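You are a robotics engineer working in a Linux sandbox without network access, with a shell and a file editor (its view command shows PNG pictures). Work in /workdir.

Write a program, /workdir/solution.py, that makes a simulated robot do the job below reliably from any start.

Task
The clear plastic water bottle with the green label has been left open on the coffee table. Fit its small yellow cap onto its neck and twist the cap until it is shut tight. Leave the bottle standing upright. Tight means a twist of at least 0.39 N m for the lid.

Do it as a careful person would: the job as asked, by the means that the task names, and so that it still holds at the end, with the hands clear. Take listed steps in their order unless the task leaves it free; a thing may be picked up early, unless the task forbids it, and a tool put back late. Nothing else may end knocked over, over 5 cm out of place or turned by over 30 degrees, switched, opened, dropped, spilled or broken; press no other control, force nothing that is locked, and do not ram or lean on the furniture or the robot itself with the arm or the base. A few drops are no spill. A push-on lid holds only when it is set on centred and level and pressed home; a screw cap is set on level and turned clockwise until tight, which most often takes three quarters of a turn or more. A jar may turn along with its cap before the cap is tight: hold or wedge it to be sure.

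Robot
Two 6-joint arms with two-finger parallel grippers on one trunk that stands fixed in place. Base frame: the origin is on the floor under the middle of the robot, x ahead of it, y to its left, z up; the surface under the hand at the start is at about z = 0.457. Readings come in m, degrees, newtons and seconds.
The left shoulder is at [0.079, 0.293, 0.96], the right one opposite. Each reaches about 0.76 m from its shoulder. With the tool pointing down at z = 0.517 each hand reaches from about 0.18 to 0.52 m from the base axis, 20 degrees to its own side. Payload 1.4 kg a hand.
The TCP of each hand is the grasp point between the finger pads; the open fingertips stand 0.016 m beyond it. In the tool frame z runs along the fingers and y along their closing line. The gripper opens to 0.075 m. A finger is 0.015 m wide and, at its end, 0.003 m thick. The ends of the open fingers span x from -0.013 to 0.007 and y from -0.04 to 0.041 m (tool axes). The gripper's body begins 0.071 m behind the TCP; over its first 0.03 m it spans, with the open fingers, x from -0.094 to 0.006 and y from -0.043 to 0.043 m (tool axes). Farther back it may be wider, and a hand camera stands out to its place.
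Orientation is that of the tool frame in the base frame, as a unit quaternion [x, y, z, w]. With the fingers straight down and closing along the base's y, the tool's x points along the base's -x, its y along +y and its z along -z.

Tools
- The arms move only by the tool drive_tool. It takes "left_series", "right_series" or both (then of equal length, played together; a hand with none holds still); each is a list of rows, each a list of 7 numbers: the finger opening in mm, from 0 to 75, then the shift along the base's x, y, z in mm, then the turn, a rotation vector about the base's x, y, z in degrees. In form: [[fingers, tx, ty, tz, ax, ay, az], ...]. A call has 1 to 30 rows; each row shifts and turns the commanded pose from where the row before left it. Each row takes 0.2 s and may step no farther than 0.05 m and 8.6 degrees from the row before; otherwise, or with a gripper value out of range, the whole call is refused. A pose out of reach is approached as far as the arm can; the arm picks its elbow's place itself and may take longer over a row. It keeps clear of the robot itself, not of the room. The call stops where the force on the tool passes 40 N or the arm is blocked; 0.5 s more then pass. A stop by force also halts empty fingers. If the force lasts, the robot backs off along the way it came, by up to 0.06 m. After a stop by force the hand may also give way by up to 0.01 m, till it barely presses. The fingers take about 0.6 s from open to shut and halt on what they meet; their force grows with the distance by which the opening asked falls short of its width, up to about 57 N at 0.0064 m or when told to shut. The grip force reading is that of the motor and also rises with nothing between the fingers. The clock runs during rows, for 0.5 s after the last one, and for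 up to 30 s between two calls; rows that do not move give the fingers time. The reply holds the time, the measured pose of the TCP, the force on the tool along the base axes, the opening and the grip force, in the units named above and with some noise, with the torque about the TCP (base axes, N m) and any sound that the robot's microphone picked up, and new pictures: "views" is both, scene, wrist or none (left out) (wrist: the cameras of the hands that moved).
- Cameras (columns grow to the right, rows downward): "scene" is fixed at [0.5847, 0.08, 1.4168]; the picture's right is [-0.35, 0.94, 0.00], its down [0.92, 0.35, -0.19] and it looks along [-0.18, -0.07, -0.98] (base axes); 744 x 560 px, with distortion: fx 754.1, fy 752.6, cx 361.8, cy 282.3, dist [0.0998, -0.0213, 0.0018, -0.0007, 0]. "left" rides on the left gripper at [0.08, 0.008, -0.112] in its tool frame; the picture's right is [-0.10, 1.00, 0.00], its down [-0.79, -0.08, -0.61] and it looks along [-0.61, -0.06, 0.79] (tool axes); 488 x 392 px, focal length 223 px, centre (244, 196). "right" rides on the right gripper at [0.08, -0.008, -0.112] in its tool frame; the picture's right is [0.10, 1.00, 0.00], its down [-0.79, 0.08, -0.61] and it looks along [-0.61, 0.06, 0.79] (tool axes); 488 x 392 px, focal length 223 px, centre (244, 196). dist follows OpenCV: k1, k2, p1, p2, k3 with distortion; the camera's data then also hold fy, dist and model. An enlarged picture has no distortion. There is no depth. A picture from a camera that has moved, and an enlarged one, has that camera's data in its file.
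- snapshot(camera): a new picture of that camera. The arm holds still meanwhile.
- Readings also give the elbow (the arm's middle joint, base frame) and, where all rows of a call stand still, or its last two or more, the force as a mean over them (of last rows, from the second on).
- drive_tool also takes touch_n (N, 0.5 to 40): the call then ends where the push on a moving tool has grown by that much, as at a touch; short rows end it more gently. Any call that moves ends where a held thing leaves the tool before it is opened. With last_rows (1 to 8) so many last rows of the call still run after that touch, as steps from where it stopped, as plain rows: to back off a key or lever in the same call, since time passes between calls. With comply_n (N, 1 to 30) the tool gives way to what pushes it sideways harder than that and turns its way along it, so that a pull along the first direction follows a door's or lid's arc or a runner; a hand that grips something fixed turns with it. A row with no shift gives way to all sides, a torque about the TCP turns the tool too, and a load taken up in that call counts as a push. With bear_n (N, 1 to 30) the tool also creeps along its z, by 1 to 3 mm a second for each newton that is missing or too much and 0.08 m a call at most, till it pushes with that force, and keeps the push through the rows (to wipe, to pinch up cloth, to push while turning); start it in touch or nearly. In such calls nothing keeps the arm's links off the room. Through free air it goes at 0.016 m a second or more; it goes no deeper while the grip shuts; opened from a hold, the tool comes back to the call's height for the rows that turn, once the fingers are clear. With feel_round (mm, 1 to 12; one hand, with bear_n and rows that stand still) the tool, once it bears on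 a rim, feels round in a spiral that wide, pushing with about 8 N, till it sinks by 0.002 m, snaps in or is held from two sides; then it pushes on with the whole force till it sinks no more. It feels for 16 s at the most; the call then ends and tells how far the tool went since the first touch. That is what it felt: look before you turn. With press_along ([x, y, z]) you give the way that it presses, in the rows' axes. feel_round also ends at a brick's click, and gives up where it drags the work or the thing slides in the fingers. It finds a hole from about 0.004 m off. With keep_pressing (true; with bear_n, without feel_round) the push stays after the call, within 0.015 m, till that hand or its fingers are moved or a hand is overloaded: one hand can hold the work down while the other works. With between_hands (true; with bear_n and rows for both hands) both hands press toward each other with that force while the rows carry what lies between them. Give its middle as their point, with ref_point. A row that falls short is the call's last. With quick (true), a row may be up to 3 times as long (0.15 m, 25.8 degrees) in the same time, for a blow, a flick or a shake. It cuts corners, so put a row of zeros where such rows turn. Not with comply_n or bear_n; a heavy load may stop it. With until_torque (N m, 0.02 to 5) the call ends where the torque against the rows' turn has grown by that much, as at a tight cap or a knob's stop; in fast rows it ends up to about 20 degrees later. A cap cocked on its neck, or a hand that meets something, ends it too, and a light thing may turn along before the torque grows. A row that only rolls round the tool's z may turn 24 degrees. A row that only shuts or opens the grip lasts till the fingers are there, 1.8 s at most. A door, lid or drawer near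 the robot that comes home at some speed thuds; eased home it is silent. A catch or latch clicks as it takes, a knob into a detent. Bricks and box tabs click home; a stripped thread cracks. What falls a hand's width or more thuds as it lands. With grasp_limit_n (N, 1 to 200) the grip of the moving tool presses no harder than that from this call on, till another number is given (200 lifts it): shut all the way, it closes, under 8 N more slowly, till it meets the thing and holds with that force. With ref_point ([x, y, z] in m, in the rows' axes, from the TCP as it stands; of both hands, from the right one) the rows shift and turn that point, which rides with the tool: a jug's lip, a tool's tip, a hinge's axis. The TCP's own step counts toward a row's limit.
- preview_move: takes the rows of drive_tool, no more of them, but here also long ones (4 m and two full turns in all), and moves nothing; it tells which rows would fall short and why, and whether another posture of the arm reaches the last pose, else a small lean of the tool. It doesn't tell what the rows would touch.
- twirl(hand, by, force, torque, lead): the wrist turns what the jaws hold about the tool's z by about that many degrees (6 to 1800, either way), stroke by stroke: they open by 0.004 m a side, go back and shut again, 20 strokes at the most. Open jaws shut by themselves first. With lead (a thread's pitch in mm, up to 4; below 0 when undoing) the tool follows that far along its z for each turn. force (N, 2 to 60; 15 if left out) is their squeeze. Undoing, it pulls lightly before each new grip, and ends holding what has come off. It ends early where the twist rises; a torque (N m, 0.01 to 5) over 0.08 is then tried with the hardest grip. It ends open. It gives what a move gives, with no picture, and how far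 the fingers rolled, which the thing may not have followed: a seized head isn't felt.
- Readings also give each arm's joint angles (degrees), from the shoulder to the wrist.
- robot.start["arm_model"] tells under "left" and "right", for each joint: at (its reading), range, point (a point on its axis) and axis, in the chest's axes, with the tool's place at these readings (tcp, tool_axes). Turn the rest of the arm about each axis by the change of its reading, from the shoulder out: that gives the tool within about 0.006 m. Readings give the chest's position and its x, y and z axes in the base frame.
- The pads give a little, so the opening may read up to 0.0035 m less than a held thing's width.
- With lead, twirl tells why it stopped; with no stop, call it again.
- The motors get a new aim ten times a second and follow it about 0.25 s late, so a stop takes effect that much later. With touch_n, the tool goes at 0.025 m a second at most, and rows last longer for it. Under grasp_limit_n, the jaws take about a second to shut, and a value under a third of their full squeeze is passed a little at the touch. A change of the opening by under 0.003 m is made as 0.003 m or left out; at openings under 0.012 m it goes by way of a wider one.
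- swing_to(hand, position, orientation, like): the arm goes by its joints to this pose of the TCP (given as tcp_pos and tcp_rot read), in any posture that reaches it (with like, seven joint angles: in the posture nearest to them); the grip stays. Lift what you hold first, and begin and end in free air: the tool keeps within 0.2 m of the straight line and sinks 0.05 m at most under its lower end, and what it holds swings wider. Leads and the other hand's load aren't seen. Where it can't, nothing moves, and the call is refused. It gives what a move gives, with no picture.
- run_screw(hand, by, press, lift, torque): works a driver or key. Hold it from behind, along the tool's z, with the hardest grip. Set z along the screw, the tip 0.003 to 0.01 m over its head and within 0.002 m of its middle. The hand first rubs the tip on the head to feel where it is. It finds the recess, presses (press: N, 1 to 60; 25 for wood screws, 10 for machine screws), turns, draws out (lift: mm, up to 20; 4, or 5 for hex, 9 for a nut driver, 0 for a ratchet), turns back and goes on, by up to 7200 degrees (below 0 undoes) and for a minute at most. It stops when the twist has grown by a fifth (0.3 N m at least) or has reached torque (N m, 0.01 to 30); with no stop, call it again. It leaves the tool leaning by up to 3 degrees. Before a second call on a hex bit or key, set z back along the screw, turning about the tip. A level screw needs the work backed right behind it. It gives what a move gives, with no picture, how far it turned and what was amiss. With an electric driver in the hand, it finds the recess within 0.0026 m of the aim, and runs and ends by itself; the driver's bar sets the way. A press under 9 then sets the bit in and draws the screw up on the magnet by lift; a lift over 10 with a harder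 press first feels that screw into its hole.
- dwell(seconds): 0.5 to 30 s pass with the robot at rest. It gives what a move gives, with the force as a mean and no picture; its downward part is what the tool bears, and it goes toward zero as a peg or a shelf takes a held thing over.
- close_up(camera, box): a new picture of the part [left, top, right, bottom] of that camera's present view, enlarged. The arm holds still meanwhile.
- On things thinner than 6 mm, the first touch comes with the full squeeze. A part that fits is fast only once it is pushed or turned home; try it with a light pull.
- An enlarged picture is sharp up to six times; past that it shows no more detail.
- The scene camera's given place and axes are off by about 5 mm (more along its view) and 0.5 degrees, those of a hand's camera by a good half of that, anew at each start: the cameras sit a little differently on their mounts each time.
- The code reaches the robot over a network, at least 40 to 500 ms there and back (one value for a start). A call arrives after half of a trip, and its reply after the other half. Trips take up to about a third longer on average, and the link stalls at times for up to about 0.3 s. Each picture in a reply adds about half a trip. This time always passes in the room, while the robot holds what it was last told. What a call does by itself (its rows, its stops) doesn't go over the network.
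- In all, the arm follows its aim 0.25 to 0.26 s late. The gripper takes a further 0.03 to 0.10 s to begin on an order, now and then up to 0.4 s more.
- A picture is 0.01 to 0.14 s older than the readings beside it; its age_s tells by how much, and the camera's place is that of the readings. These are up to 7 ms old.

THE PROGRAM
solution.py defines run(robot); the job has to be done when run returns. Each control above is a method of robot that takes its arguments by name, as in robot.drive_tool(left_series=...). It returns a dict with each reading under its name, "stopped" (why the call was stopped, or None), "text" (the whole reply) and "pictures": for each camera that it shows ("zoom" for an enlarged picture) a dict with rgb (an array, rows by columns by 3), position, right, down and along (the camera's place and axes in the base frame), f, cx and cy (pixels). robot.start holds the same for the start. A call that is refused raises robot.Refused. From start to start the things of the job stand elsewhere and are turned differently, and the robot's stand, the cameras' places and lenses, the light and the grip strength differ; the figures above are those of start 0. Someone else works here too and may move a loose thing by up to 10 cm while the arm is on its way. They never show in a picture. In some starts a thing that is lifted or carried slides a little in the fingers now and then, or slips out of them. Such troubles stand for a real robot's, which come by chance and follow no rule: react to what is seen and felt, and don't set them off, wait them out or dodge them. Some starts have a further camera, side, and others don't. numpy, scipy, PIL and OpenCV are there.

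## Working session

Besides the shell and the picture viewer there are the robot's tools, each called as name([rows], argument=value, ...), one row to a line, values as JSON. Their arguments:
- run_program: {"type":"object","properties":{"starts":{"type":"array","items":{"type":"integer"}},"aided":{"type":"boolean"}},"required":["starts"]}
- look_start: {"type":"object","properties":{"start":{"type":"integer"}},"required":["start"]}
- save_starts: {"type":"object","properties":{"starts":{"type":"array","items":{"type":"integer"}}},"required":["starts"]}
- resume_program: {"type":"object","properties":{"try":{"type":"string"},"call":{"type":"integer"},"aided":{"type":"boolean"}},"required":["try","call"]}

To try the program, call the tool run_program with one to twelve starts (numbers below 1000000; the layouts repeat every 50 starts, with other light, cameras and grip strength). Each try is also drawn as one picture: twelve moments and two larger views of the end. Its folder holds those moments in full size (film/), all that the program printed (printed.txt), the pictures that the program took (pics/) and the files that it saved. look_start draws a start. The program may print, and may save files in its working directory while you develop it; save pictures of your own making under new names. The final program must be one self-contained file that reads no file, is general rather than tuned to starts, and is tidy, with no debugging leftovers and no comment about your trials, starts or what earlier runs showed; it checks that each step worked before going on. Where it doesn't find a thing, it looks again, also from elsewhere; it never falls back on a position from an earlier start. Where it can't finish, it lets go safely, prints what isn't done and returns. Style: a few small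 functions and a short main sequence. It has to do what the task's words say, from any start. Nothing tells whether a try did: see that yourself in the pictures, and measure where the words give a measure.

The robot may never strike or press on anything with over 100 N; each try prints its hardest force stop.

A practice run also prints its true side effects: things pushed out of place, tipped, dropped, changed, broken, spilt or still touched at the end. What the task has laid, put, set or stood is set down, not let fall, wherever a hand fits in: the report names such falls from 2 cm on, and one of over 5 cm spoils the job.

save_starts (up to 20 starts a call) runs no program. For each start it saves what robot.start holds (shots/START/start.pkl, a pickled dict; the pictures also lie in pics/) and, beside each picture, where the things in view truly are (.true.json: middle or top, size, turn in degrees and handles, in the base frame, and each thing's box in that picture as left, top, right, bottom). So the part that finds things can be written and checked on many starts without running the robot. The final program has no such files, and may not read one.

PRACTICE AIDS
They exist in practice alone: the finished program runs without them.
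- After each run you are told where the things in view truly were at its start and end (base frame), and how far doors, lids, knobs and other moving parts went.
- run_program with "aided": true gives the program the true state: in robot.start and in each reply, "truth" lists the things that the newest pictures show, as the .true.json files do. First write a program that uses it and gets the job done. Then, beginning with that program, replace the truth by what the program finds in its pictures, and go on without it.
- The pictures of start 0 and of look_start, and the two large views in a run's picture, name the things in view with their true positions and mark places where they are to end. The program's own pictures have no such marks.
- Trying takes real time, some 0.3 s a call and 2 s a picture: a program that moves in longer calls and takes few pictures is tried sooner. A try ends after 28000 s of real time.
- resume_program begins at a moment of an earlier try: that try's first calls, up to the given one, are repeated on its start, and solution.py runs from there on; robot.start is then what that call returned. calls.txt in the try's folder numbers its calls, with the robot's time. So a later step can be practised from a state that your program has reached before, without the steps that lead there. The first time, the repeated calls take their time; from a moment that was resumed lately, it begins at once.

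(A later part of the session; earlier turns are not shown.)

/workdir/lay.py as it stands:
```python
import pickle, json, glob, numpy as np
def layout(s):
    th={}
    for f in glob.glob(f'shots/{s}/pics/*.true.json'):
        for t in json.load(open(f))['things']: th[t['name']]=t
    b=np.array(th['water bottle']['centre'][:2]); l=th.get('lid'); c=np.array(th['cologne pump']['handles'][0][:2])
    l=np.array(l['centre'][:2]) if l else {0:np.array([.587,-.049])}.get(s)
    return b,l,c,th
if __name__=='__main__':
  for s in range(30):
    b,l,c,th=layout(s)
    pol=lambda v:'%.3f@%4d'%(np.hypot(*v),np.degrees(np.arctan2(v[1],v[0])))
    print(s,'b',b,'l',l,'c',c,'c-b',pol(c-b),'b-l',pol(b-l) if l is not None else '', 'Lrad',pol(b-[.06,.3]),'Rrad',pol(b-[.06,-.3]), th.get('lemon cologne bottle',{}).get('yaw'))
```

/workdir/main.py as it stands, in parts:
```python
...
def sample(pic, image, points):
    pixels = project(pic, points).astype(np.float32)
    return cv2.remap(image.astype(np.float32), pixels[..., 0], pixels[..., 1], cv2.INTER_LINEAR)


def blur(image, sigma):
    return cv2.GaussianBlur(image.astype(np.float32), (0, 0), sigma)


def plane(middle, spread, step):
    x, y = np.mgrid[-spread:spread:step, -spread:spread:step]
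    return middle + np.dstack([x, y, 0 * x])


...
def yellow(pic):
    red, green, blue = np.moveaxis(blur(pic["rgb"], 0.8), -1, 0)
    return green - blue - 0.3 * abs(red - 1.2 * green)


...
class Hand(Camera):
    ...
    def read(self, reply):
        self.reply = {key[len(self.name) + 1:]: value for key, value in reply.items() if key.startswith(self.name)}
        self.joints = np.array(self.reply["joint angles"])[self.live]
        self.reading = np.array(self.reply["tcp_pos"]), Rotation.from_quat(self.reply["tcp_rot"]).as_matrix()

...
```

View /workdir/m.png

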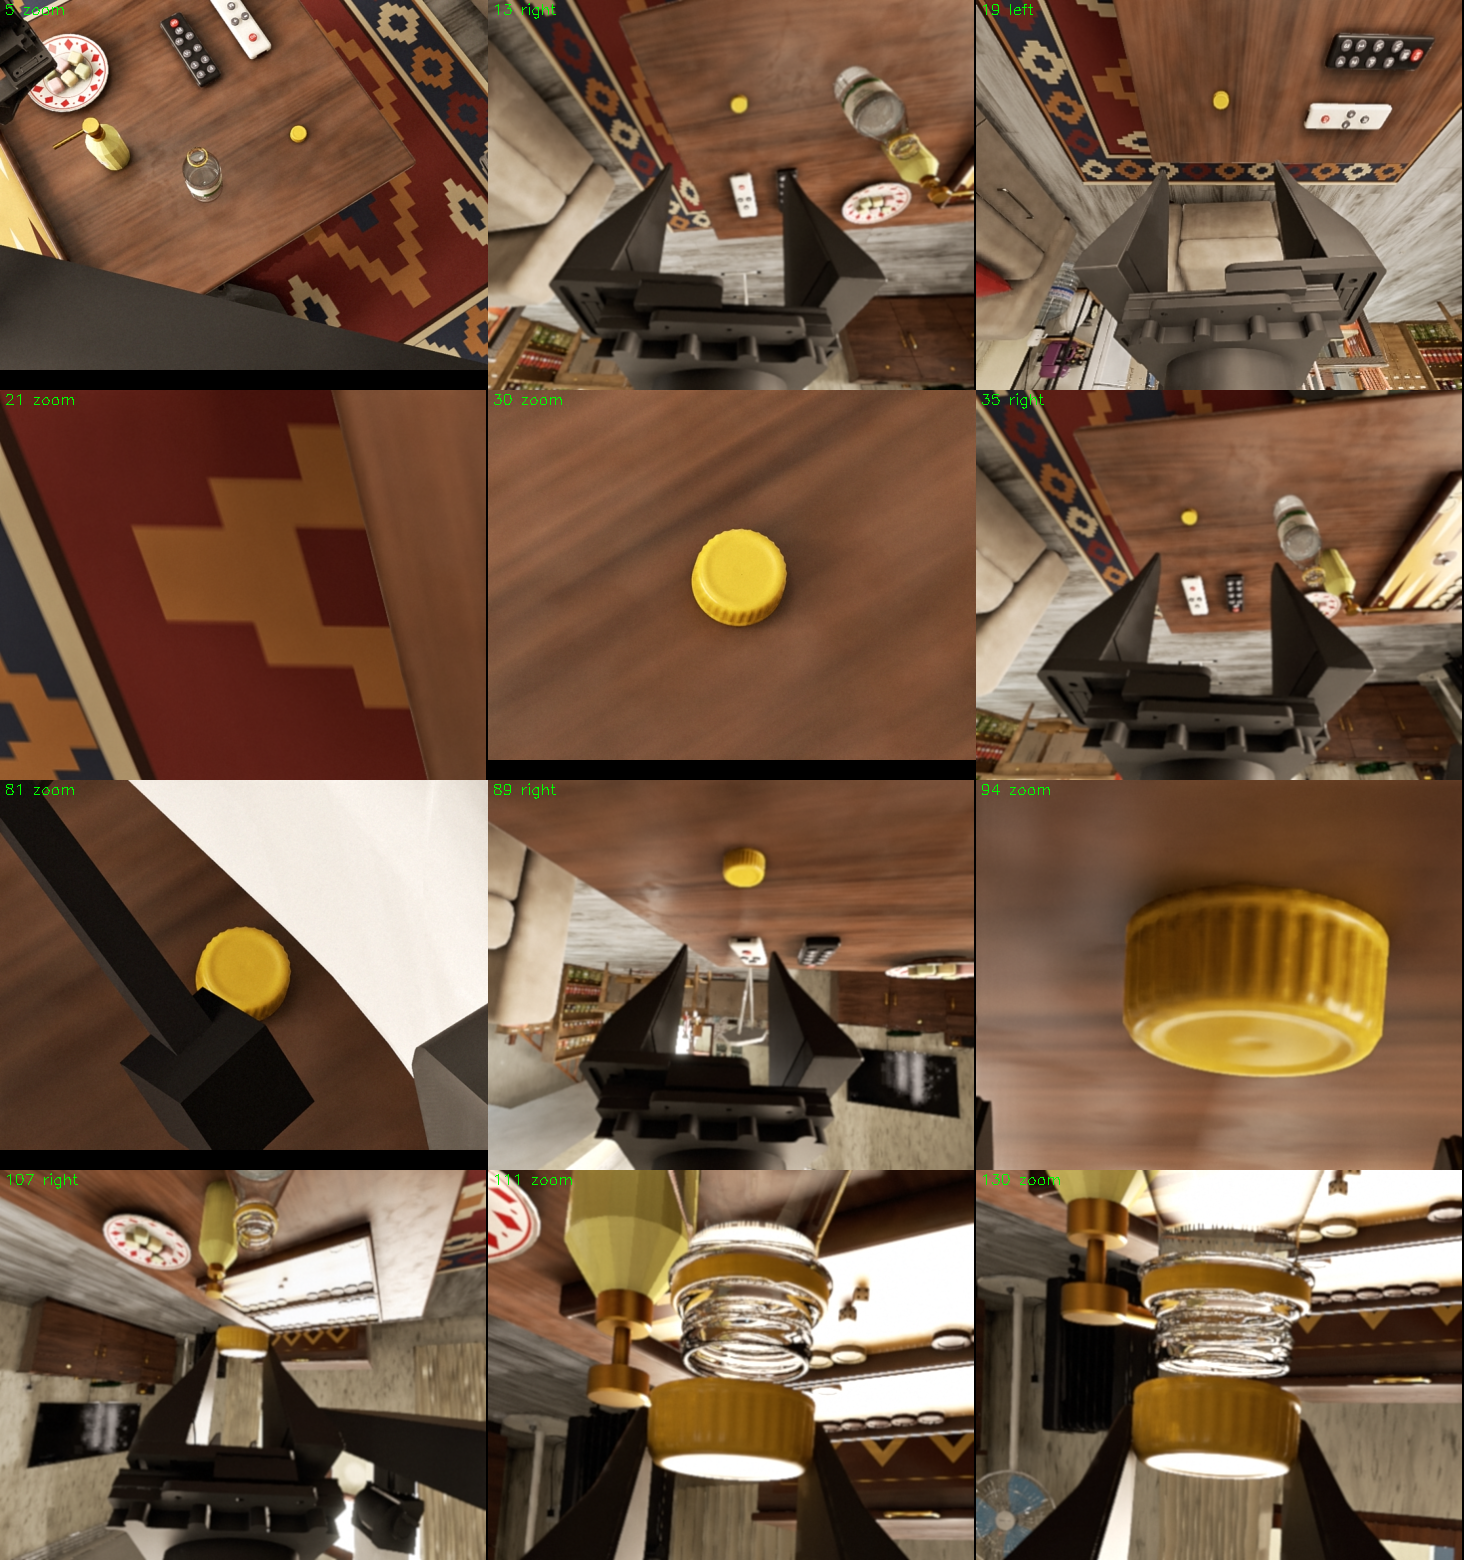

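```bash
cd /workdir; cat > v6.py <<'EOF'
import pickle,sys
exec(open('main.py').read())
from lay import layout
np.set_printoptions(suppress=True,precision=2,linewidth=200)
pics=[]
for s in range(30):
    pic=pickle.load(open(f'shots/{s}/start.pkl','rb'))['pictures']['scene']
    if pic['f']>480: pics.append((s,pic))
for s in (3,6,12,13,14,28): pics.append((s,pickle.load(open(f'runs/010_start{s}/log.pkl','rb'))[-1][2]['pictures']['zoom']))
pickle.dump(pics,open('scenes.pkl','wb'))
ims=[]
for s,pic in pics[:4]+pics[-6:]:
    b,l,c,th=layout(s); g=plane(np.r_[b,.657],.035,.0005); r,gr,bl=np.moveaxis(blur(pic['rgb'],.6),-1,0)
    a=sample(pic,pic['rgb'],g)[...,::-1]; y1=sample(pic,yellow(pic)/(gr+30),g)*500; y2=sample(pic,yellow(pic),g)*3
    ims.append(np.vstack([a,np.dstack([y1]*3),np.dstack([y2]*3)]).clip(0,255))
cv2.imwrite('m.png',np.hstack(ims))
EOF
python3 v6.py && echo ok
```

```text
ok[ WARN:0@0.760] global loadsave.cpp:1063 imwrite_ Unsupported depth image for selected encoder is fallbacked to CV_8U.
```

```bash
cd /workdir && wc -l main.py && cat main.py
```

```text
678 main.py
"""Fit the yellow cap on the water bottle and twist it tight.

One hand picks the cap and sets it on the neck, the right hand then holds the bottle, and the left hand twists.
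Places are those of the scene camera's frame; each arm learns its own offsets to it from its pictures.
"""
from collections import namedtuple

import cv2
import numpy as np
from scipy.spatial.transform import Rotation

TABLE = 0.457
CRUISE = TABLE + 0.29
WAIST = TABLE + 0.117
UP = np.array([0.0, 0.0, 1.0])
PINCH = np.array([0.002, 0.0, 0.012])
FINGER = np.array([[7, 54, -36], [7, 44.4, -13], [7, 39.6, 12], [-8, 37.5, 13], [-34.6, 37.5, -26]]) / 1000
ZONE = np.array([[x, y, TABLE + z] for x in (0.2, 0.72) for y in (-0.26, 0.32) for z in (0, 0.2)])
LOOKOUTS = [np.array([x, y, TABLE]) for x, y in ((0.52, -0.06), (0.46, 0.12), (0.34, 0.0))]
SEATED = 0.0133
TWIST = 0.6

# Outlines are strokes of (radius, first angle, last angle, first level, last level, points) in mm and degrees.
Shape = namedtuple("Shape", "name height fillet wall strokes")
CAP_SIDES = [(14.5, -85, -85, -4, 4, 6), (14.5, 85, 85, 4, -4, 6)]
CAP_TOP = [(14.5, -100, -260, 5, 5, 20)]
CAP = Shape("cap", TABLE + 0.0065, 0.0015, 0.004, CAP_SIDES + CAP_TOP + [(14.5, 80, -80, -5.2, -5.2, 20)])
CAPPED = Shape("cap on the bottle", TABLE + 0.213, 0.0015, 0.004, CAP_SIDES + CAP_TOP)
CAPPED_FROM_BELOW = Shape("cap on the bottle", TABLE + 0.213, 0.0015, 0.003, CAP_SIDES + [(14.5, -80, 80, 5, 5, 14)])
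COLLAR = Shape("bottle", TABLE + 0.2, 0.0005, 0.0013, [
    (15.5, 88, -88, -1.5, -1.5, 24), (15.5, -85, -85, -1, 1.5, 4), (15.5, -92, -108, 1.5, 1.5, 3),
    (14.6, -60, 60, 1.5, 1.5, 14), (15.5, 108, 92, 1.5, 1.5, 3), (15.5, 85, 85, 1.5, -1, 4)])


class Trouble(Exception):
    """A step did not work out."""


def unit(vectors):
    return vectors / (np.linalg.norm(vectors, axis=-1, keepdims=True) + 1e-12)


def turn(vector):
    return cv2.Rodrigues(np.asarray(vector, float))[0]


def turn_between(start, end):
    return Rotation.from_matrix(end @ start.T).as_rotvec()


def ahead(heading):
    return np.array([np.cos(np.radians(heading)), np.sin(np.radians(heading)), 0])


def at_height(place, height):
    return np.array([place[0], place[1], height])


def apart(first, second):
    return np.linalg.norm((first - second)[..., :2], axis=-1)


def attitude(heading, tilt):
    """Tool axes with the fingers tilted from straight down toward a heading (degrees)."""
    return turn(np.radians(heading) * UP) @ turn([0, -np.radians(tilt), 0]) @ np.diag([-1.0, 1, -1])


def axes_of(pic):
    return np.array([pic["right"], pic["down"], pic["along"]]).T


def posed(pic, position, axes):
    return dict(pic, position=position, right=axes[:, 0], down=axes[:, 1], along=axes[:, 2])


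def shifted(pic, error):
    return posed(pic, pic["position"] + error[:3], turn(error[3:]) @ axes_of(pic))


def project(pic, points):
    local = (points - pic["position"]) @ axes_of(pic)
    flat = local[..., :2] / np.maximum(local[..., 2:], 1e-3)
    if "dist" in pic:
        r2 = np.minimum(np.square(flat).sum(-1, keepdims=True), 4)
        flat = flat * (1 + pic["dist"][0] * r2 + pic["dist"][1] * r2 ** 2)
    return flat * [pic["f"], pic.get("fy", pic["f"])] + [pic["cx"] - 0.5, pic["cy"] - 0.5]


def sample(pic, image, points):
    pixels = project(pic, points).astype(np.float32)
    return cv2.remap(image.astype(np.float32), pixels[..., 0], pixels[..., 1], cv2.INTER_LINEAR)


def blur(image, sigma):
    return cv2.GaussianBlur(image.astype(np.float32), (0, 0), sigma)


def plane(middle, spread, step):
    x, y = np.mgrid[-spread:spread:step, -spread:spread:step]
    return middle + np.dstack([x, y, 0 * x])


def bare_wood(top_view):
    red, green, blue = np.moveaxis(blur(top_view, 1), -1, 0) + 1
    mask = (abs(red / green - 1.5) < 0.35) & (abs(green / blue - 1.38) < 0.33) & (red > 25)
    return cv2.erode(cv2.morphologyEx(mask.astype(np.float32), cv2.MORPH_OPEN, np.ones((15, 15))), np.ones((7, 7)))


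def grain(top_view, mask, scale):
    shade = np.log(top_view.sum(-1) + 10) * mask
    return blur(shade, scale) / (blur(mask, scale) + 1e-3) - blur(shade, 4 * scale) / (blur(mask, 4 * scale) + 1e-3)


def match_grain(scene, pic, step=0.002):
    """Error of a hand camera's pose and its covariance, by laying its view of the wood over the scene's."""
    grid = plane(at_height(ZONE.mean(0), TABLE), 0.34, step)
    fixed = sample(scene, scene["rgb"], grid)
    wood, error, prior = bare_wood(fixed), np.zeros(6), np.diag([0.02 ** -2] * 3 + [0.1 ** -2] * 3)
    for scale in [8] * 4 + [5] * 4 + [3] * 3 + [2] * 3 + [1.3] * 4:
        view = shifted(pic, error)
        moving, rays = sample(view, pic["rgb"], grid), grid - view["position"]
        mask = wood * bare_wood(moving) * (np.linalg.norm(rays, axis=-1) < -3 * rays[..., 2])
        used = cv2.erode(mask, np.ones((5, 5))) > 0
        if used.sum() < 1500:
            return None
        a, b = (g / g[used].std() for g in (grain(fixed, mask, scale), grain(moving, mask, scale)))
        slope, rays, misfit = np.dstack(np.gradient((a + b) / 2, step))[used], rays[used], (b - a)[used]
        slope = np.c_[slope, -(slope * rays[:, :2]).sum(1) / rays[:, 2]]
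        jac = -np.c_[slope, np.cross(rays, slope)]
        weight = 1 / (5 * np.median(abs(misfit)) ** 2 + misfit ** 2) / (5 * scale ** 2)
        spread = np.linalg.inv(jac.T * weight @ jac + prior)
        error -= spread @ (jac.T * weight @ misfit + prior @ error)
    return (error, spread) if np.corrcoef(a[used], b[used])[0, 1] > 0.55 else None


def edge_normals(lines, eye):
    return unit(np.cross(np.gradient(lines, axis=-2), lines - eye))


def fit_edges(pic, image, outline, start, reaches, freedom):
    """Place and turn (six numbers) that lay an outline on the picture's edges, and the share of it that fits."""
    pose, prior = np.array(start), np.diag(np.array(freedom) ** -2.0)
    for reach in reaches:
        points, normals = outline(pose)
        steps = np.linspace(-reach, reach, 25)
        fall = -np.gradient(sample(pic, image, points[:, None] + steps[:, None] * normals[:, None]), axis=1)
        fall = np.linalg.norm(fall, axis=-1) if image.ndim == 3 else fall.clip(0)
        peak = (fall - 0.6 * fall.max(1, keepdims=True)).clip(0) + 1e-9
        offset, trust = peak @ steps / peak.sum(1), np.minimum(fall.max(1) / (np.median(fall.max(1)) + 1e-9), 1)
        jac, step = np.c_[normals, np.cross(points - pose[:3], normals)], np.zeros(6)
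        for _ in range(5):
            weight = trust / ((reach / 4) ** 2 + (offset - jac @ step) ** 2)
            step = np.linalg.solve(jac.T * weight @ jac + prior, jac.T @ (weight * offset) + prior @ (start - pose))
        pose += step
    return pose, np.mean(trust * (abs(offset - jac @ step) < reach / 3))


def match_fingers(pic, place, rot):
    """How far the wide open fingers appear from where they belong, in the tool's axes."""
    lines = [np.linspace(*FINGER[k:k + 2], 11)[1:-1][::-side] * [1, side, 1] for side in (1, -1) for k in (0, 1, 3)]
    lines, image = place + (np.array(lines) - PINCH) @ rot.T, blur(np.log(pic["rgb"] + 20.0), 0.7)
    points, normals = lines.reshape(-1, 3), edge_normals(lines, pic["position"]).reshape(-1, 3)
    shifts = np.mgrid[-9:10, -9:10, -9:10:3].reshape(3, -1).T / 1000 @ axes_of(pic).T
    inner, outer = (sample(pic, image, points + shifts[:, None] + reach * normals) for reach in (-0.001, 0.001))
    best = shifts[np.linalg.norm(inner - outer, axis=-1).clip(0, 0.4).mean(1).argmax()]
    pose, share = fit_edges(pic, image, lambda pose: (points + pose[:3], normals), np.r_[best, 0, 0, 0],
                            (0.002, 0.0015, 0.0015), [0.005] * 3 + [1e-6] * 3)
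    return pose[:3] @ rot if share > 0.55 else None


def outline_of(shape, centres, eye, axis=UP):
    """Points on the outline of a round shape as the eye sees it, and their outward normals."""
    centres = centres[..., None, :]
    near = unit(eye - centres - ((eye - centres) @ axis)[..., None] * axis)
    lines = []
    for radius, first, last, low, high, count in shape.strokes:
        angles, levels = np.radians(np.linspace([first], [last], count)), np.linspace([low], [high], count)
        spokes = np.cos(angles) * near + np.sin(angles) * np.cross(axis, near)
        lines.append(centres + (radius * spokes + levels * axis) / 1000)
    normals = np.concatenate([edge_normals(line, eye) for line in lines], -2)
    return np.concatenate(lines, -2) + shape.fillet * normals, normals


def yellow(pic):
    red, green, blue = np.moveaxis(blur(pic["rgb"], 0.8), -1, 0)
    return green - blue - 0.3 * abs(red - 1.2 * green)


def likeness(pic, shape, centres):
    """For each centre, how far the shape there is yellow inside and not outside (0 to 1)."""
    image, scores = yellow(pic) / (blur(pic["rgb"][..., 1], 0.8) + 30), np.zeros(len(centres))
    front = centres + 0.015 * unit(at_height(pic["position"], centres[0, 2]) - centres)
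    hopeful = np.flatnonzero(sample(pic, image, front.reshape(-1, 1, 3)) > 0.2)
    if len(hopeful):
        points, normals = outline_of(shape, centres[hopeful], pic["position"])
        contrast = sample(pic, image, points - shape.wall * normals) - sample(pic, image, points + 0.0016 * normals)
        scores[hopeful] = (contrast / 0.3).clip(-0.3, 1).mean(1)
    return scores


def candidates(pic, shape, middle, spread):
    """The few likeliest centres of a shape at its usual height."""
    centres = plane(at_height(middle, shape.height), spread, 0.0015).reshape(-1, 3)
    scores = np.concatenate([likeness(pic, shape, part) for part in np.array_split(centres, len(centres) // 30000 + 1)])
    for _ in range(3):
        best = centres[scores.argmax()]
        if scores.max() > 0.3:
            yield best
        scores[apart(centres, best) < 0.03] = 0


def measure(pic, shape, guess, leaning=False):
    """Centre and lean of a shape that a close-up shows near the guess, or None."""
    centres = guess + np.mgrid[-10:11, -10:11].reshape(2, -1).T / 1000 @ axes_of(pic).T[:2]
    scores, pixel = likeness(pic, shape, centres), np.linalg.norm(guess - pic["position"]) / pic["f"]
    pose, share = fit_edges(
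        pic, yellow(pic), lambda pose: outline_of(shape, pose[:3], pic["position"], turn(pose[3:]) @ UP),
        np.r_[centres[scores > scores.max() - 0.03].mean(0), 0, 0, 0],
        np.maximum([0.003, 0.003, 0.002, 0.0015, 0.001, 0.001], 3 * pixel), [0.02] * 3 + [0.2 if leaning else 1e-6] * 3)
    return pose if share > 0.5 and scores.max() > 0.4 else None


class Camera:
    """The scene camera."""

    def __init__(self, robot, name):
        self.robot, self.name, self.first = robot, name, robot.start["pictures"][name]

    def taken(self, pic):
        return pic

    def view(self):
        return self.first

    def look(self):
        return self.taken(self.robot.snapshot(camera=self.name)["pictures"][self.name])

    def close_up(self, *places):
        """An enlarged picture of these places and a little around them."""
        view = self.view()
        corners = np.array([place + side * 0.024 * (view["right"] + view["down"]) for place in places for side in (1, -1)])
        pixels, size = project(view, corners), np.array(view["rgb"].shape[1::-1])
        half = size / 2 * np.clip((np.ptp(pixels, axis=0) / size).max(), 1 / 6, 0.98)
        middle = np.clip((pixels.min(0) + pixels.max(0)) / 2, half, size - half)
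        box = [int(v) for v in (*(middle - half), *(middle + half))]
        return self.taken(self.robot.close_up(camera=self.name, box=box)["pictures"]["zoom"])

    def spot(self, pic, shape, middle, spread):
        """Where a shape is that shows in the picture, if a close-up bears out its outline and its height."""
        for guess in candidates(pic, shape, middle, spread):
            pose = measure(self.close_up(guess), shape, guess)
            if pose is not None and abs(pose[2] - shape.height) < 0.01 + 0.03 * abs(pic["position"][2] - shape.height):
                return pose[:3] if np.linalg.norm(guess - pic["position"]) < 0.28 else guess
        return None


class Hand(Camera):
    """An arm with its gripper and camera. Its place is that of the pinch point, corrected by the learnt offsets."""

    def __init__(self, robot, name):
        super().__init__(robot, name)
        model = {key: np.array(value, float) for key, value in robot.start["arm_model"][name].items()}
        chest, self.live = np.array(robot.start["chest position"]), np.linalg.norm(model["axis"], axis=1) > 0.5
        self.zero, self.limits, self.axes = (model[key][self.live] for key in ("at", "range", "axis"))
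        self.pivots, self.home = model["point"][self.live] + chest, (model["tcp"] + chest, model["tool_axes"].T)
        self.offsets, self.doubt = np.zeros(12), np.diag(np.repeat([0.02, 0.04, 0.01, 0.0035], 3) ** 2)
        self.read(robot.start)
        self.aim, self.opening = self.reading, 75
        place, rot = self.reading
        self.mount = rot.T @ (self.first["position"] - place), rot.T @ axes_of(self.first)

    def read(self, reply):
        self.reply = {key[len(self.name) + 1:]: value for key, value in reply.items() if key.startswith(self.name)}
        self.joints = np.array(self.reply["joint angles"])[self.live]
        self.reading = np.array(self.reply["tcp_pos"]), Rotation.from_quat(self.reply["tcp_rot"]).as_matrix()

    def forward(self, joints):
        """Place, axes and Jacobian of the TCP at these joint readings."""
        rot, shift, pivots, axes = np.eye(3), np.zeros(3), [], []
        for axis, pivot, angle in zip(self.axes, self.pivots, np.radians(joints - self.zero)):
            pivots.append(rot @ pivot + shift)
            axes.append(rot @ axis)
            rot = rot @ turn(axis * angle)
            shift = pivots[-1] - rot @ pivot
        place = rot @ self.home[0] + shift
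        return place, rot @ self.home[1], np.vstack([np.cross(axes, place - pivots).T, np.transpose(axes)])

    def solve(self, place, rot):
        """Joint readings for a pose of the TCP, and the degrees left to a limit (below zero: the mm out of reach)."""
        joints, weight = self.zero, np.array([1, 1, 1, 0.2, 0.2, 0.2])
        for _ in range(30):
            now, now_rot, jac = self.forward(joints)
            miss, jac = weight * np.r_[place - now, turn_between(now_rot, rot)], weight[:, None] * jac
            if np.linalg.norm(miss) < 3e-4:
                return joints, abs(joints[:, None] - self.limits).min()
            pull = jac.T @ miss
            jac = jac * np.where(pull > 0, joints < self.limits[:, 1], joints > self.limits[:, 0])
            step = jac.T @ np.linalg.solve(jac @ jac.T + 0.1 * np.linalg.norm(miss) * np.eye(6), miss)
            joints = np.clip(joints + np.degrees(step), *self.limits.T)
        return joints, -1000 * np.linalg.norm(miss)

    def bearing(self, place):
        return np.degrees(np.arctan2(*(place - self.pivots[0])[1::-1]))

    def ease(self, place, rot):
< truncated lines 308-346 >
...3))
        found = match_grain(table, self.view(pic))
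        if found:
            noise = 4 * found[1] + np.diag(np.repeat([0.0015, 0.004], 3) ** 2)
            self.learn(self.effect(self.joints, pic["position"]), found[0], noise)
        return self.view(pic)

    def drive(self, aims, **options):
        """Send the commanded pose through these poses of the TCP, one row each; tells why it stopped, if it did."""
        for first in range(0, len(aims), 30):
            poses = [self.aim] + aims[first:first + 30]
            rows = [[float(v) for v in (self.opening, *1000 * (new[0] - old[0]), *np.degrees(turn_between(old[1], new[1])))]
                    for old, new in zip(poses, poses[1:])]
            reply = self.robot.drive_tool(**{self.name + "_series": rows}, **options)
            self.read(reply)
            self.aim = self.reading if reply["stopped"] else poses[-1]
            if reply["stopped"]:
                return reply["stopped"]
        return None

    def glide(self, place, rot, step=0.035):
        start, start_rot = self.aim
        swing = turn_between(start_rot, rot)
        count = int(max(np.linalg.norm(place - start) / step, np.degrees(np.linalg.norm(swing)) / 8)) + 1
        stopped = self.drive([(start + (place - start) * k, turn(swing * k) @ start_rot)
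                              for k in np.linspace(0, 1, count + 1)[1:]])
        if stopped:
            raise Trouble(stopped)

    def move(self, place, rot, within=None, step=0.035):
        """Go straight to a pose; with `within`, take up the joints' lag until the tool is that near."""
        place, rot = self.as_read(place, rot)
        self.glide(place, rot, step)
        for _ in range(7 if within else 0):
            miss, twist = place - self.reading[0], turn_between(self.reading[1], rot)
            if np.linalg.norm(miss) < within:
                break
            self.glide(place + np.clip(self.aim[0] - place + 0.8 * miss, -0.015, 0.015), turn(0.4 * twist) @ self.aim[1])

    def nudge(self, shift, step=0.035):
        self.glide(self.aim[0] + shift, self.aim[1], step)

    def rise(self):
        lacking = CRUISE - self.pose()[0][2]
        if lacking > 0.02:
            self.nudge(lacking * UP)

    def park(self):
        side = np.sign(self.pivots[0][1])
        place = np.array([0.33, 0.33 * side, CRUISE + 0.1])
        if apart(self.pose()[0], place) > 0.04:
            self.rise()
            self.move(place, attitude(-40 * side, 5), step=0.045)

    def grip(self, opening, force=200):
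        self.opening = opening
        self.drive([self.aim] * 2, grasp_limit_n=force)
        return self.reply["width"]

    def has_cap(self):
        return self.opening == 0 and 0.026 < self.reply["width"] < 0.037


def room_for(hand, cap, heading, neck):
    """The gap between the bottle and a hand that comes down on the cap."""
    wrist = cap - 0.15 * ahead(heading)
    parts = [(cap - back * ahead(heading), width) for back, width in ((0, 0.035), (0.04, 0.05), (0.08, 0.06), (0.15, 0.06))]
    parts.append((wrist - 0.08 * ahead(hand.bearing(wrist)), 0.05))
    return min(apart(middle, neck) - width for middle, width in parts) - 0.032


def plan_pick(hands, cap, neck):
    """The hand, heading and tilt that reach the cap best and keep clear of the bottle."""
    options = []
    for rank, hand in enumerate(hands):
        for swerve in range(-75, 76, 15):
            heading = hand.bearing(cap) + swerve
            room = 1000 * min(room_for(hand, cap, heading, neck), 0.025)
            for tilt in (45, 48) if room > -5 else ():
                ease = hand.ease(cap, attitude(heading, tilt))
                if ease > -17:
                    options.append((room + 1.5 * ease - abs(swerve) / 30 - tilt / 3 - 15 * rank, hand, heading, tilt))
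    if not options:
        raise Trouble("no hand reaches the cap")
    return max(options, key=lambda option: option[0])[1:]


def plan_side(hand, neck):
    """The heading from which a hand best reaches both the bottle's neck and its waist."""
    def ease(heading):
        steep, level, waist = attitude(heading, 45), attitude(heading, 72), at_height(neck, WAIST)
        poses = (neck, steep), (waist + 0.012 * ahead(heading), level), (waist - 0.115 * ahead(heading), level)
        return min(hand.ease(*pose) for pose in poses)
    return max((hand.bearing(neck) - np.sign(hand.pivots[0][1]) * swerve for swerve in (45, 30, 60, 15, 75, 0)), key=ease)


def plan_twist(hand, cap):
    """The most upright tilt at which the hand reaches the cap, and how far it can then swing to either side."""
    for tilt, sweep in (10, 80), (20, 70), (30, 60), (30, 50), (35, 45), (40, 40), (45, 30):
        if all(hand.ease(cap, attitude(hand.bearing(cap) + side * sweep, tilt)) > -5 for side in (1, -1)):
            return tilt, sweep
    raise Trouble("the left hand does not reach the top of the bottle")


def sight(hand, *things):
    """Centres and leans of (shape, guess) pairs, from one close-up."""
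    pic = hand.close_up(*(guess for _, guess in things))
    poses = [measure(pic, shape, guess, leaning=shape is CAP) for shape, guess in things]
    for pose, (shape, _) in zip(poses, things):
        if pose is None:
            raise Trouble(f"the {shape.name} is out of sight")
    return poses


def take_cap(hand, shape, cap, rot, force):
    """Bring the open fingers down round the cap by sight and shut them."""
    hand.opening = 55
    hand.move(cap + 0.024 * UP, rot, within=0.002)
    cap = sight(hand, (shape, cap))[0][:3]
    hand.move(cap + 0.001 * UP, rot, within=0.001, step=0.012)
    hand.grip(0, force)
    if not hand.has_cap():
        raise Trouble("the cap is not between the fingers")
    return cap


def hover_cap(hand, neck, rot, bias):
    """Hold the cap level and centred just over the bottle's mouth; gives the collar's place and the cap's height."""
    hand.move(neck + 0.032 * UP, rot, within=0.002)
    for tries_left in range(6, -1, -1):
        cap, collar = sight(hand, (CAP, hand.pose()[0]), (COLLAR, neck))
        neck, askew = collar[:3], np.linalg.norm(cap[3:]) > 0.04
        miss = neck + bias + 0.024 * UP - cap[:3]
        if not tries_left or (np.linalg.norm(miss[:2]) < 0.0008 and abs(miss[2]) < 0.003 and not askew):
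            return neck, cap[2] - neck[2]
        rot = turn(-cap[3:]) @ rot if askew else rot
        hand.move(hand.pose()[0] + miss, rot, within=0.0007)


def lower_cap(hand, neck, height):
    """Let the cap down until it is over the neck or meets something; tells whether it went on."""
    start, sent = hand.pose()[0], 0
    while (gone := start - hand.pose()[0])[2] < height - SEATED - 0.0007 and sent < gone[2] + 0.005:
        down = np.clip(height - SEATED - gone[2], 0.0015, 0.003)
        hand.nudge(at_height(0.5 * gone, -down))
        sent += down
    cap, collar = sight(hand, (CAP, hand.pose()[0]), (COLLAR, neck))
    return cap[2] - collar[2] < SEATED + 0.003


def swing(hand, pivot, rot, angles, **options):
    """Turn the hand clockwise about the upright through the pivot; tells why it stopped, if it did."""
    return hand.drive([hand.as_read(pivot, turn(-np.radians(angle) * UP) @ rot) for angle in angles], **options)


def twist_of(hand):
    """The torque about the upright that the wrist's roll joint bears."""
    fingers = hand.pose()[1][:, 2]
    return np.dot(hand.reply["moment"], fingers) / fingers[2]


def wring(hand, room, idle):
    """Turn on in small steps, by `room` degrees at most; tells whether the cap came tight."""
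    pivot, rot = hand.pose()
    for angle in np.arange(3.5, room, 3.5):
        if swing(hand, pivot, rot, [angle]) or not hand.has_cap():
            return False
        if twist_of(hand) - idle > TWIST:
            return True
    return False


class Job:
    """The steps of the task."""

    def __init__(self, robot):
        self.scene, self.left, self.right = Camera(robot, "scene"), Hand(robot, "left"), Hand(robot, "right")
        self.table, self.carrier, self.idle = self.scene.first, None, 0.1

    def prepare(self):
        for hand in self.left, self.right:
            hand.calibrate(self.table, hand.first)
            hand.park()
        self.table = self.scene.close_up(*ZONE)
        self.left.calibrate(self.table, self.left.look())

    def travel(self, hand, place, rot):
        """Take a hand to a place high above the things on the table, with the other hand out of its way."""
        (self.left if hand is self.right else self.right).park()
        hand.rise()
        hand.move(place, rot)

    def find(self, *shapes):
        """The first of these shapes that a hand sees, and its place. The scene camera tells where to look first."""
        pic = self.scene.close_up(*ZONE)
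        guesses = [self.scene.spot(pic, shape, ZONE.mean(0), 0.32) for shape in shapes]
        for target in [guess for guess in guesses if guess is not None][:1] + LOOKOUTS:
            for hand in self.right, self.left:
                heading, reach = hand.bearing(target), np.clip(apart(target, hand.pivots[0]) - 0.1, 0.27, 0.48)
                self.travel(hand, at_height(hand.pivots[0], CRUISE + 0.04) + reach * ahead(heading), attitude(heading, 10))
                pic = hand.calibrate(self.table, hand.look())
                for shape in shapes:
                    place = hand.spot(pic, shape, ZONE.mean(0), 0.32)
                    if place is not None:
                        return shape, place
        raise Trouble(f"the {shapes[-1].name} is not to be seen")

    def confirm(self, hand, shape, place):
        """Look at a thing from near by: its exact place, provided that it is still there."""
        seen = hand.spot(hand.calibrate(self.table, hand.look()), shape, place, 0.05)
        if seen is None or apart(seen, place) > 0.025:
            raise Trouble(f"the {shape.name} is no longer where it was")
        return seen

    def pick_cap(self, neck):
        cap = self.find(CAP)[1]
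        hand, heading, tilt = plan_pick((self.right, self.left), cap, neck)
        rot, back = attitude(heading, tilt), cap - 0.02 * ahead(heading)
        self.travel(hand, at_height(back, CRUISE), rot)
        hand.opening = 55
        hand.move(back + 0.07 * UP, rot)
        self.origin = take_cap(hand, CAP, self.confirm(hand, CAP, cap), rot, 20), rot
        self.carrier = hand
        hand.nudge(0.03 * UP, step=0.015)

    def set_cap_on(self, neck):
        hand, heading = self.carrier, plan_side(self.carrier, neck)
        rot = attitude(heading, 45)
        self.travel(hand, at_height(neck, CRUISE), rot)
        neck = self.confirm(hand, COLLAR, neck)
        for dither in 0, 0.0015, -0.0015, 0.003, -0.003:
            neck, height = hover_cap(hand, neck, rot, dither * ahead(heading))
            if lower_cap(hand, neck, height):
                hand.grip(55)
                self.carrier = None
                hand.nudge(-0.05 * rot[:, 2], step=0.02)
                return at_height(neck, neck[2] + SEATED)
        raise Trouble("the cap does not go over the neck")

    def check_seat(self, cap):
        """See that the cap sits squarely on the neck; if it does not, take it off again."""
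        hand, rot = self.right, attitude(plan_side(self.right, cap), 45)
        if apart(hand.pose()[0], cap) > 0.06:
            self.travel(hand, at_height(cap - 0.05 * rot[:, 2], CRUISE), rot)
            hand.move(cap - 0.05 * rot[:, 2], rot)
            cap = self.confirm(hand, CAPPED, cap)
        cap, collar = sight(hand, (CAP, cap), (COLLAR, cap - SEATED * UP))
        if cap[2] - collar[2] > SEATED + 0.002 or np.linalg.norm(cap[3:]) > 0.09:
            take_cap(hand, CAP, cap[:3], rot, 20)
            self.carrier = hand
            raise Trouble("the cap sat askew")
        return cap[:3]

    def hold_bottle(self, cap):
        hand, heading = self.right, plan_side(self.right, cap)
        back, level = cap - 0.1 * ahead(heading), attitude(heading, 72)
        hand.opening = 75
        hand.move(back + 0.03 * UP, attitude(heading, 45))
        hand.move(at_height(back, WAIST), level, within=0.003)
        waist = at_height(self.confirm(hand, CAPPED_FROM_BELOW, cap), WAIST)
        hand.move(waist - 0.045 * ahead(heading), level, within=0.0015)
        hand.move(waist + 0.012 * ahead(heading), level, within=0.0015, step=0.012)
        if not 0.052 < hand.grip(0, 28) < 0.068:
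            raise Trouble("the bottle is not between the fingers")

    def tighten(self, cap):
        hand = self.left
        tilt, sweep = plan_twist(hand, cap)
        rot = attitude(hand.bearing(cap) + sweep, tilt)
        hand.move(cap + 0.08 * UP, rot)
        cap = self.confirm(hand, CAPPED, cap)
        for _ in range(500 // sweep):
            cap = take_cap(hand, CAPPED, cap, rot, 42)
            if not swing(hand, hand.pose()[0], rot, np.linspace(0, 2 * sweep, sweep // 4 + 2), until_torque=0.2):
                self.idle = np.clip(twist_of(hand), 0.05, 0.2)
            elif wring(hand, 2 * sweep + 10 - np.degrees(np.linalg.norm(turn_between(rot, hand.pose()[1]))), self.idle):
                return
            hand.grip(55)
            hand.nudge(0.03 * UP)
        raise Trouble("the cap does not come tight")

    def close_bottle(self):
        shape, top = self.find(CAPPED, COLLAR)
        if shape is COLLAR:
            if not self.carrier:
                self.pick_cap(top)
            top = self.set_cap_on(top)
        top = self.check_seat(top)
        self.hold_bottle(top)
        self.tighten(top)

    def withdraw(self):
        """Let go of all but a cap that is being carried, and move both hands clear."""
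        if self.carrier and not self.carrier.has_cap():
            self.carrier = None
        for hand in self.left, self.right:
            place, rot = hand.pose()
            if hand is not self.carrier and hand.opening == 0:
                hand.grip(75 if rot[2, 2] > -0.4 else 55)
            if rot[2, 2] > -0.4:
                hand.move(place - 0.1 * unit(at_height(rot[:, 2], 0)), rot, step=0.015)
            hand.rise()
            hand.opening = 0 if hand is self.carrier else 75
            hand.park()

    def put_cap_back(self):
        hand, (cap, rot) = self.carrier, self.origin
        self.travel(hand, at_height(cap, CRUISE), rot)
        hand.move(cap + 0.02 * UP, rot, within=0.002)
        hand.move(cap + 0.001 * UP, rot, within=0.0015)
        self.carrier = None
        self.withdraw()


def run(robot):
    job = Job(robot)

    def works(step):
        try:
            step()
            return True
        except (Trouble, robot.Refused) as trouble:
            print(f"{step.__name__}: {trouble}")
            return False

    works(job.prepare)
    for _ in range(6):
        done = works(job.close_bottle)
        if not works(job.withdraw):
            works(job.withdraw)
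        if done:
            return
    if job.carrier:
        works(job.put_cap_back)
    print("Not done: the cap is not tight on the bottle.")
```

```bash
cd /workdir && cat dev.py && cat pl.py && cat rd.py && cat lay.py && cat v6.py && ls runs
```

```text
import pickle, os, time as _t
np.set_printoptions(suppress=True,linewidth=200,precision=1)
class Log:
    def __init__(s, robot):
        s.old=[]; s.r=robot; s.start=robot.start
        if 'arm_model' not in robot.start or robot.start.get('time',1)>0:
            a,n=open('/workdir/replay.txt').read().split(); s.old=pickle.load(open('/workdir/runs/'+a+'/log.pkl','rb'))[:int(n)+1]; s.start=s.old[0][2]
        s.Refused=robot.Refused; s.n=0; s.items=[('start',{},s.start)]; s.things={}; s.f=open('notes.txt','w'); s.see(s.start); s.out=s.start; s.t=0
    def see(s,o):
        for t in o.get('truth') or []: s.things[t['name']]=t
    def __getattr__(s,name):
        def call(**kw):
            s.n+=1
            if s.n<len(s.old): out=s.old[s.n][2]; assert s.old[s.n][0]==name,(s.n,name)
            else:
                try: out=getattr(s.r,name)(**kw)
                except s.Refused as e: s.note('   REFUSED',e); s.n-=1; raise
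            s.items.append((name,kw,out)); s.see(out); s.out=out; s.t=out.get('time',s.t)
            if out.get('stopped'): s.note('   STOP',out['stopped'])
            snd=[l for l in out['text'].split('\n') if not l.startswith(('time','left_','right_','chest','head pan','left joints','right joints','stopped')) and 'times;' not in l and l.strip() not in ('','taken')]
            if snd: s.note('   TEXT',snd)
            return out
        return call
    def note(s,*a): print(s.n,'t%.0f'%s.t,*a,file=s.f); s.f.flush()
    def save(s): pickle.dump(s.items,open('log.pkl','wb'))
    def tr(s):
        t=s.things.get('lid'); b=s.things.get('water bottle')
        f=lambda t:'%s y%s t%s'%(np.round(np.array(t['centre'])*1000).astype(int),t['yaw'],t['tilt']) if t else '-'
        return '| lid %s bot %s'%(f(t),f(b)) if s.things else ''
def mm(v): return np.asarray(v)*1000
def patch(r):
    g=globals()
    def wrap(owner,name,after=None,before=None):
        f=owner[name] if isinstance(owner,dict) else getattr(owner,name)
        def w(*a,**k):
            if before: r.note(*before(*a,**k))
            out=f(*a,**k)
            if after:
                m=after(out,*a,**k)
                if m: r.note(*m)
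            return out
        w.__name__=name
        if isinstance(owner,dict): owner[name]=w
        else: setattr(owner,name,w)
    last={}
    wrap(g,'fit_edges',lambda o,*a,**k:last.update(q=o[1],p=o[0]))
    wrap(g,'likeness',lambda o,*a,**k:last.update(l=o.max()))
    wrap(g,'measure',lambda o,pic,shape,guess,**k:('   measure',shape.name[:7],'ok' if o is not None else 'FAIL',mm(last['p'][:3]),'d',mm(last['p'][:3]-guess),'lean',np.degrees(last['p'][3:5]),'q%.2f l%.2f'%(last['q'],last['l']),r.tr()))
    wrap(g,'match_fingers',lambda o,*a:('   fingers',mm(o) if o is not None else None,'q%.2f'%last['q']))
    wrap(g,'match_grain',lambda o,*a:('   grain',)+((mm(o[0][:3]),np.degrees(o[0][3:]),'sd',mm(np.sqrt(np.diag(o[1]))[:3])) if o else (None,)))
    st=lambda h:(h.name,mm(h.pose()[0]),'lag',mm(h.reading[0]-h.aim[0]),'F',h.reply['ft_force'],'w',h.reply['width'],h.reply['grip_force'])
    wrap(Hand,'move',lambda o,h,p,R,within=None,**k:('  move',*st(h),'miss',mm(p-h.pose()[0])) if within else None)
    wrap(Hand,'nudge',lambda o,h,s,*a,**k:('  nudge',mm(s),*st(h)))
    wrap(Hand,'grip',lambda o,h,*a:('  grip',a,*st(h)))
    wrap(g,'swing',lambda o,h,p,R,an,**k:('  swing %.0f'%an[-1],'got %.0f'%np.degrees(np.linalg.norm(turn_between(R,h.pose()[1]))),'twist %.2f'%twist_of(h),'R %.2f'%r.out['right_moment'][2],*st(h)))
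    for n in ('plan_pick','plan_side','plan_twist'): wrap(g,n,lambda o,*a,n=n:(' ',n,o[1:] if n=='plan_pick' else o))
    for n in ('prepare','find','pick_cap','set_cap_on','check_seat','hold_bottle','tighten','withdraw','put_cap_back'):
        wrap(Job,n,before=lambda *a,n=n:(n.upper(),r.tr()))
    g['print']=lambda *a,**k:(_print(*a,**k),None if 'file' in k else r.note('PRINT',*a))[0]
_run=run; _print=print
def run(robot):
    r=Log(robot); patch(r)
    try:
        _run(r); r.snapshot(camera='scene'); r.note('END',r.tr())
    finally: r.save()
import pickle,sys,cv2,numpy as np
run=sys.argv[1]; log=pickle.load(open(f'runs/{run}/log.pkl','rb')); cols=int(sys.argv[2]); w=int(sys.argv[3]); h=int(w*.8); ims=[]
for i in map(int,sys.argv[4:]):
    for k,p in (log[i][2].get('pictures') or {}).items():
        im=p['rgb'][...,::-1]; s=min(w/im.shape[1],h/im.shape[0]); im=cv2.resize(im,None,fx=s,fy=s,interpolation=cv2.INTER_AREA); c=np.zeros((h,w,3),np.uint8); c[:im.shape[0],:im.shape[1]]=im[:h,:w]
        cv2.putText(c,f'{i} {k}',(4,14),0,.5,(0,255,0),1); ims.append(c)
while len(ims)%cols: ims.append(np.zeros_like(ims[0]))
cv2.imwrite('m.png',np.vstack([np.hstack(ims[i:i+cols]) for i in range(0,len(ims),cols)]))
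import pickle,sys,numpy as np
np.set_printoptions(suppress=True,precision=1,linewidth=200)
log=pickle.load(open(f'runs/{sys.argv[1]}/log.pkl','rb')); s=sys.argv[2]
for i in range(int(sys.argv[3]),int(sys.argv[4])+1):
    n,kw,o=log[i]
    if s+'_series' in kw:
        r=np.array(kw[s+'_series']); print(i,len(r),r[-1,0],r[:,1:].sum(0),'->',np.array(o[s+'_tcp_pos'])*1000,o[s+'_ft_force'],o[s+'_moment'],o[s+'_joint angles'],o[s+'_width'],o['time'])
    else: print(i,n)
import pickle, json, glob, numpy as np
def layout(s):
    th={}
    for f in glob.glob(f'shots/{s}/pics/*.true.json'):
        for t in json.load(open(f))['things']: th[t['name']]=t
    b=np.array(th['water bottle']['centre'][:2]); l=th.get('lid'); c=np.array(th['cologne pump']['handles'][0][:2])
    l=np.array(l['centre'][:2]) if l else {0:np.array([.587,-.049])}.get(s)
    return b,l,c,th
if __name__=='__main__':
  for s in range(30):
    b,l,c,th=layout(s)
    pol=lambda v:'%.3f@%4d'%(np.hypot(*v),np.degrees(np.arctan2(v[1],v[0])))
    print(s,'b',b,'l',l,'c',c,'c-b',pol(c-b),'b-l',pol(b-l) if l is not None else '', 'Lrad',pol(b-[.06,.3]),'Rrad',pol(b-[.06,-.3]), th.get('lemon cologne bottle',{}).get('yaw'))
import pickle,sys
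exec(open('main.py').read())
from lay import layout
np.set_printoptions(suppress=True,precision=2,linewidth=200)
pics=[]
for s in range(30):
    pic=pickle.load(open(f'shots/{s}/start.pkl','rb'))['pictures']['scene']
    if pic['f']>480: pics.append((s,pic))
for s in (3,6,12,13,14,28): pics.append((s,pickle.load(open(f'runs/010_start{s}/log.pkl','rb'))[-1][2]['pictures']['zoom']))
pickle.dump(pics,open('scenes.pkl','wb'))
ims=[]
for s,pic in pics[:4]+pics[-6:]:
    b,l,c,th=layout(s); g=plane(np.r_[b,.657],.035,.0005); r,gr,bl=np.moveaxis(blur(pic['rgb'],.6),-1,0)
    a=sample(pic,pic['rgb'],g)[...,::-1]; y1=sample(pic,yellow(pic)/(gr+30),g)*500; y2=sample(pic,yellow(pic),g)*3
    ims.append(np.vstack([a,np.dstack([y1]*3),np.dstack([y2]*3)]).clip(0,255))
cv2.imwrite('m.png',np.hstack(ims))
003_start0
004_start17
004_start7
005_start22
006_start22
007_start22
008_start22
009_start22
010_start12
010_start13
010_start14
010_start28
010_start3
010_start6
011_start22
```

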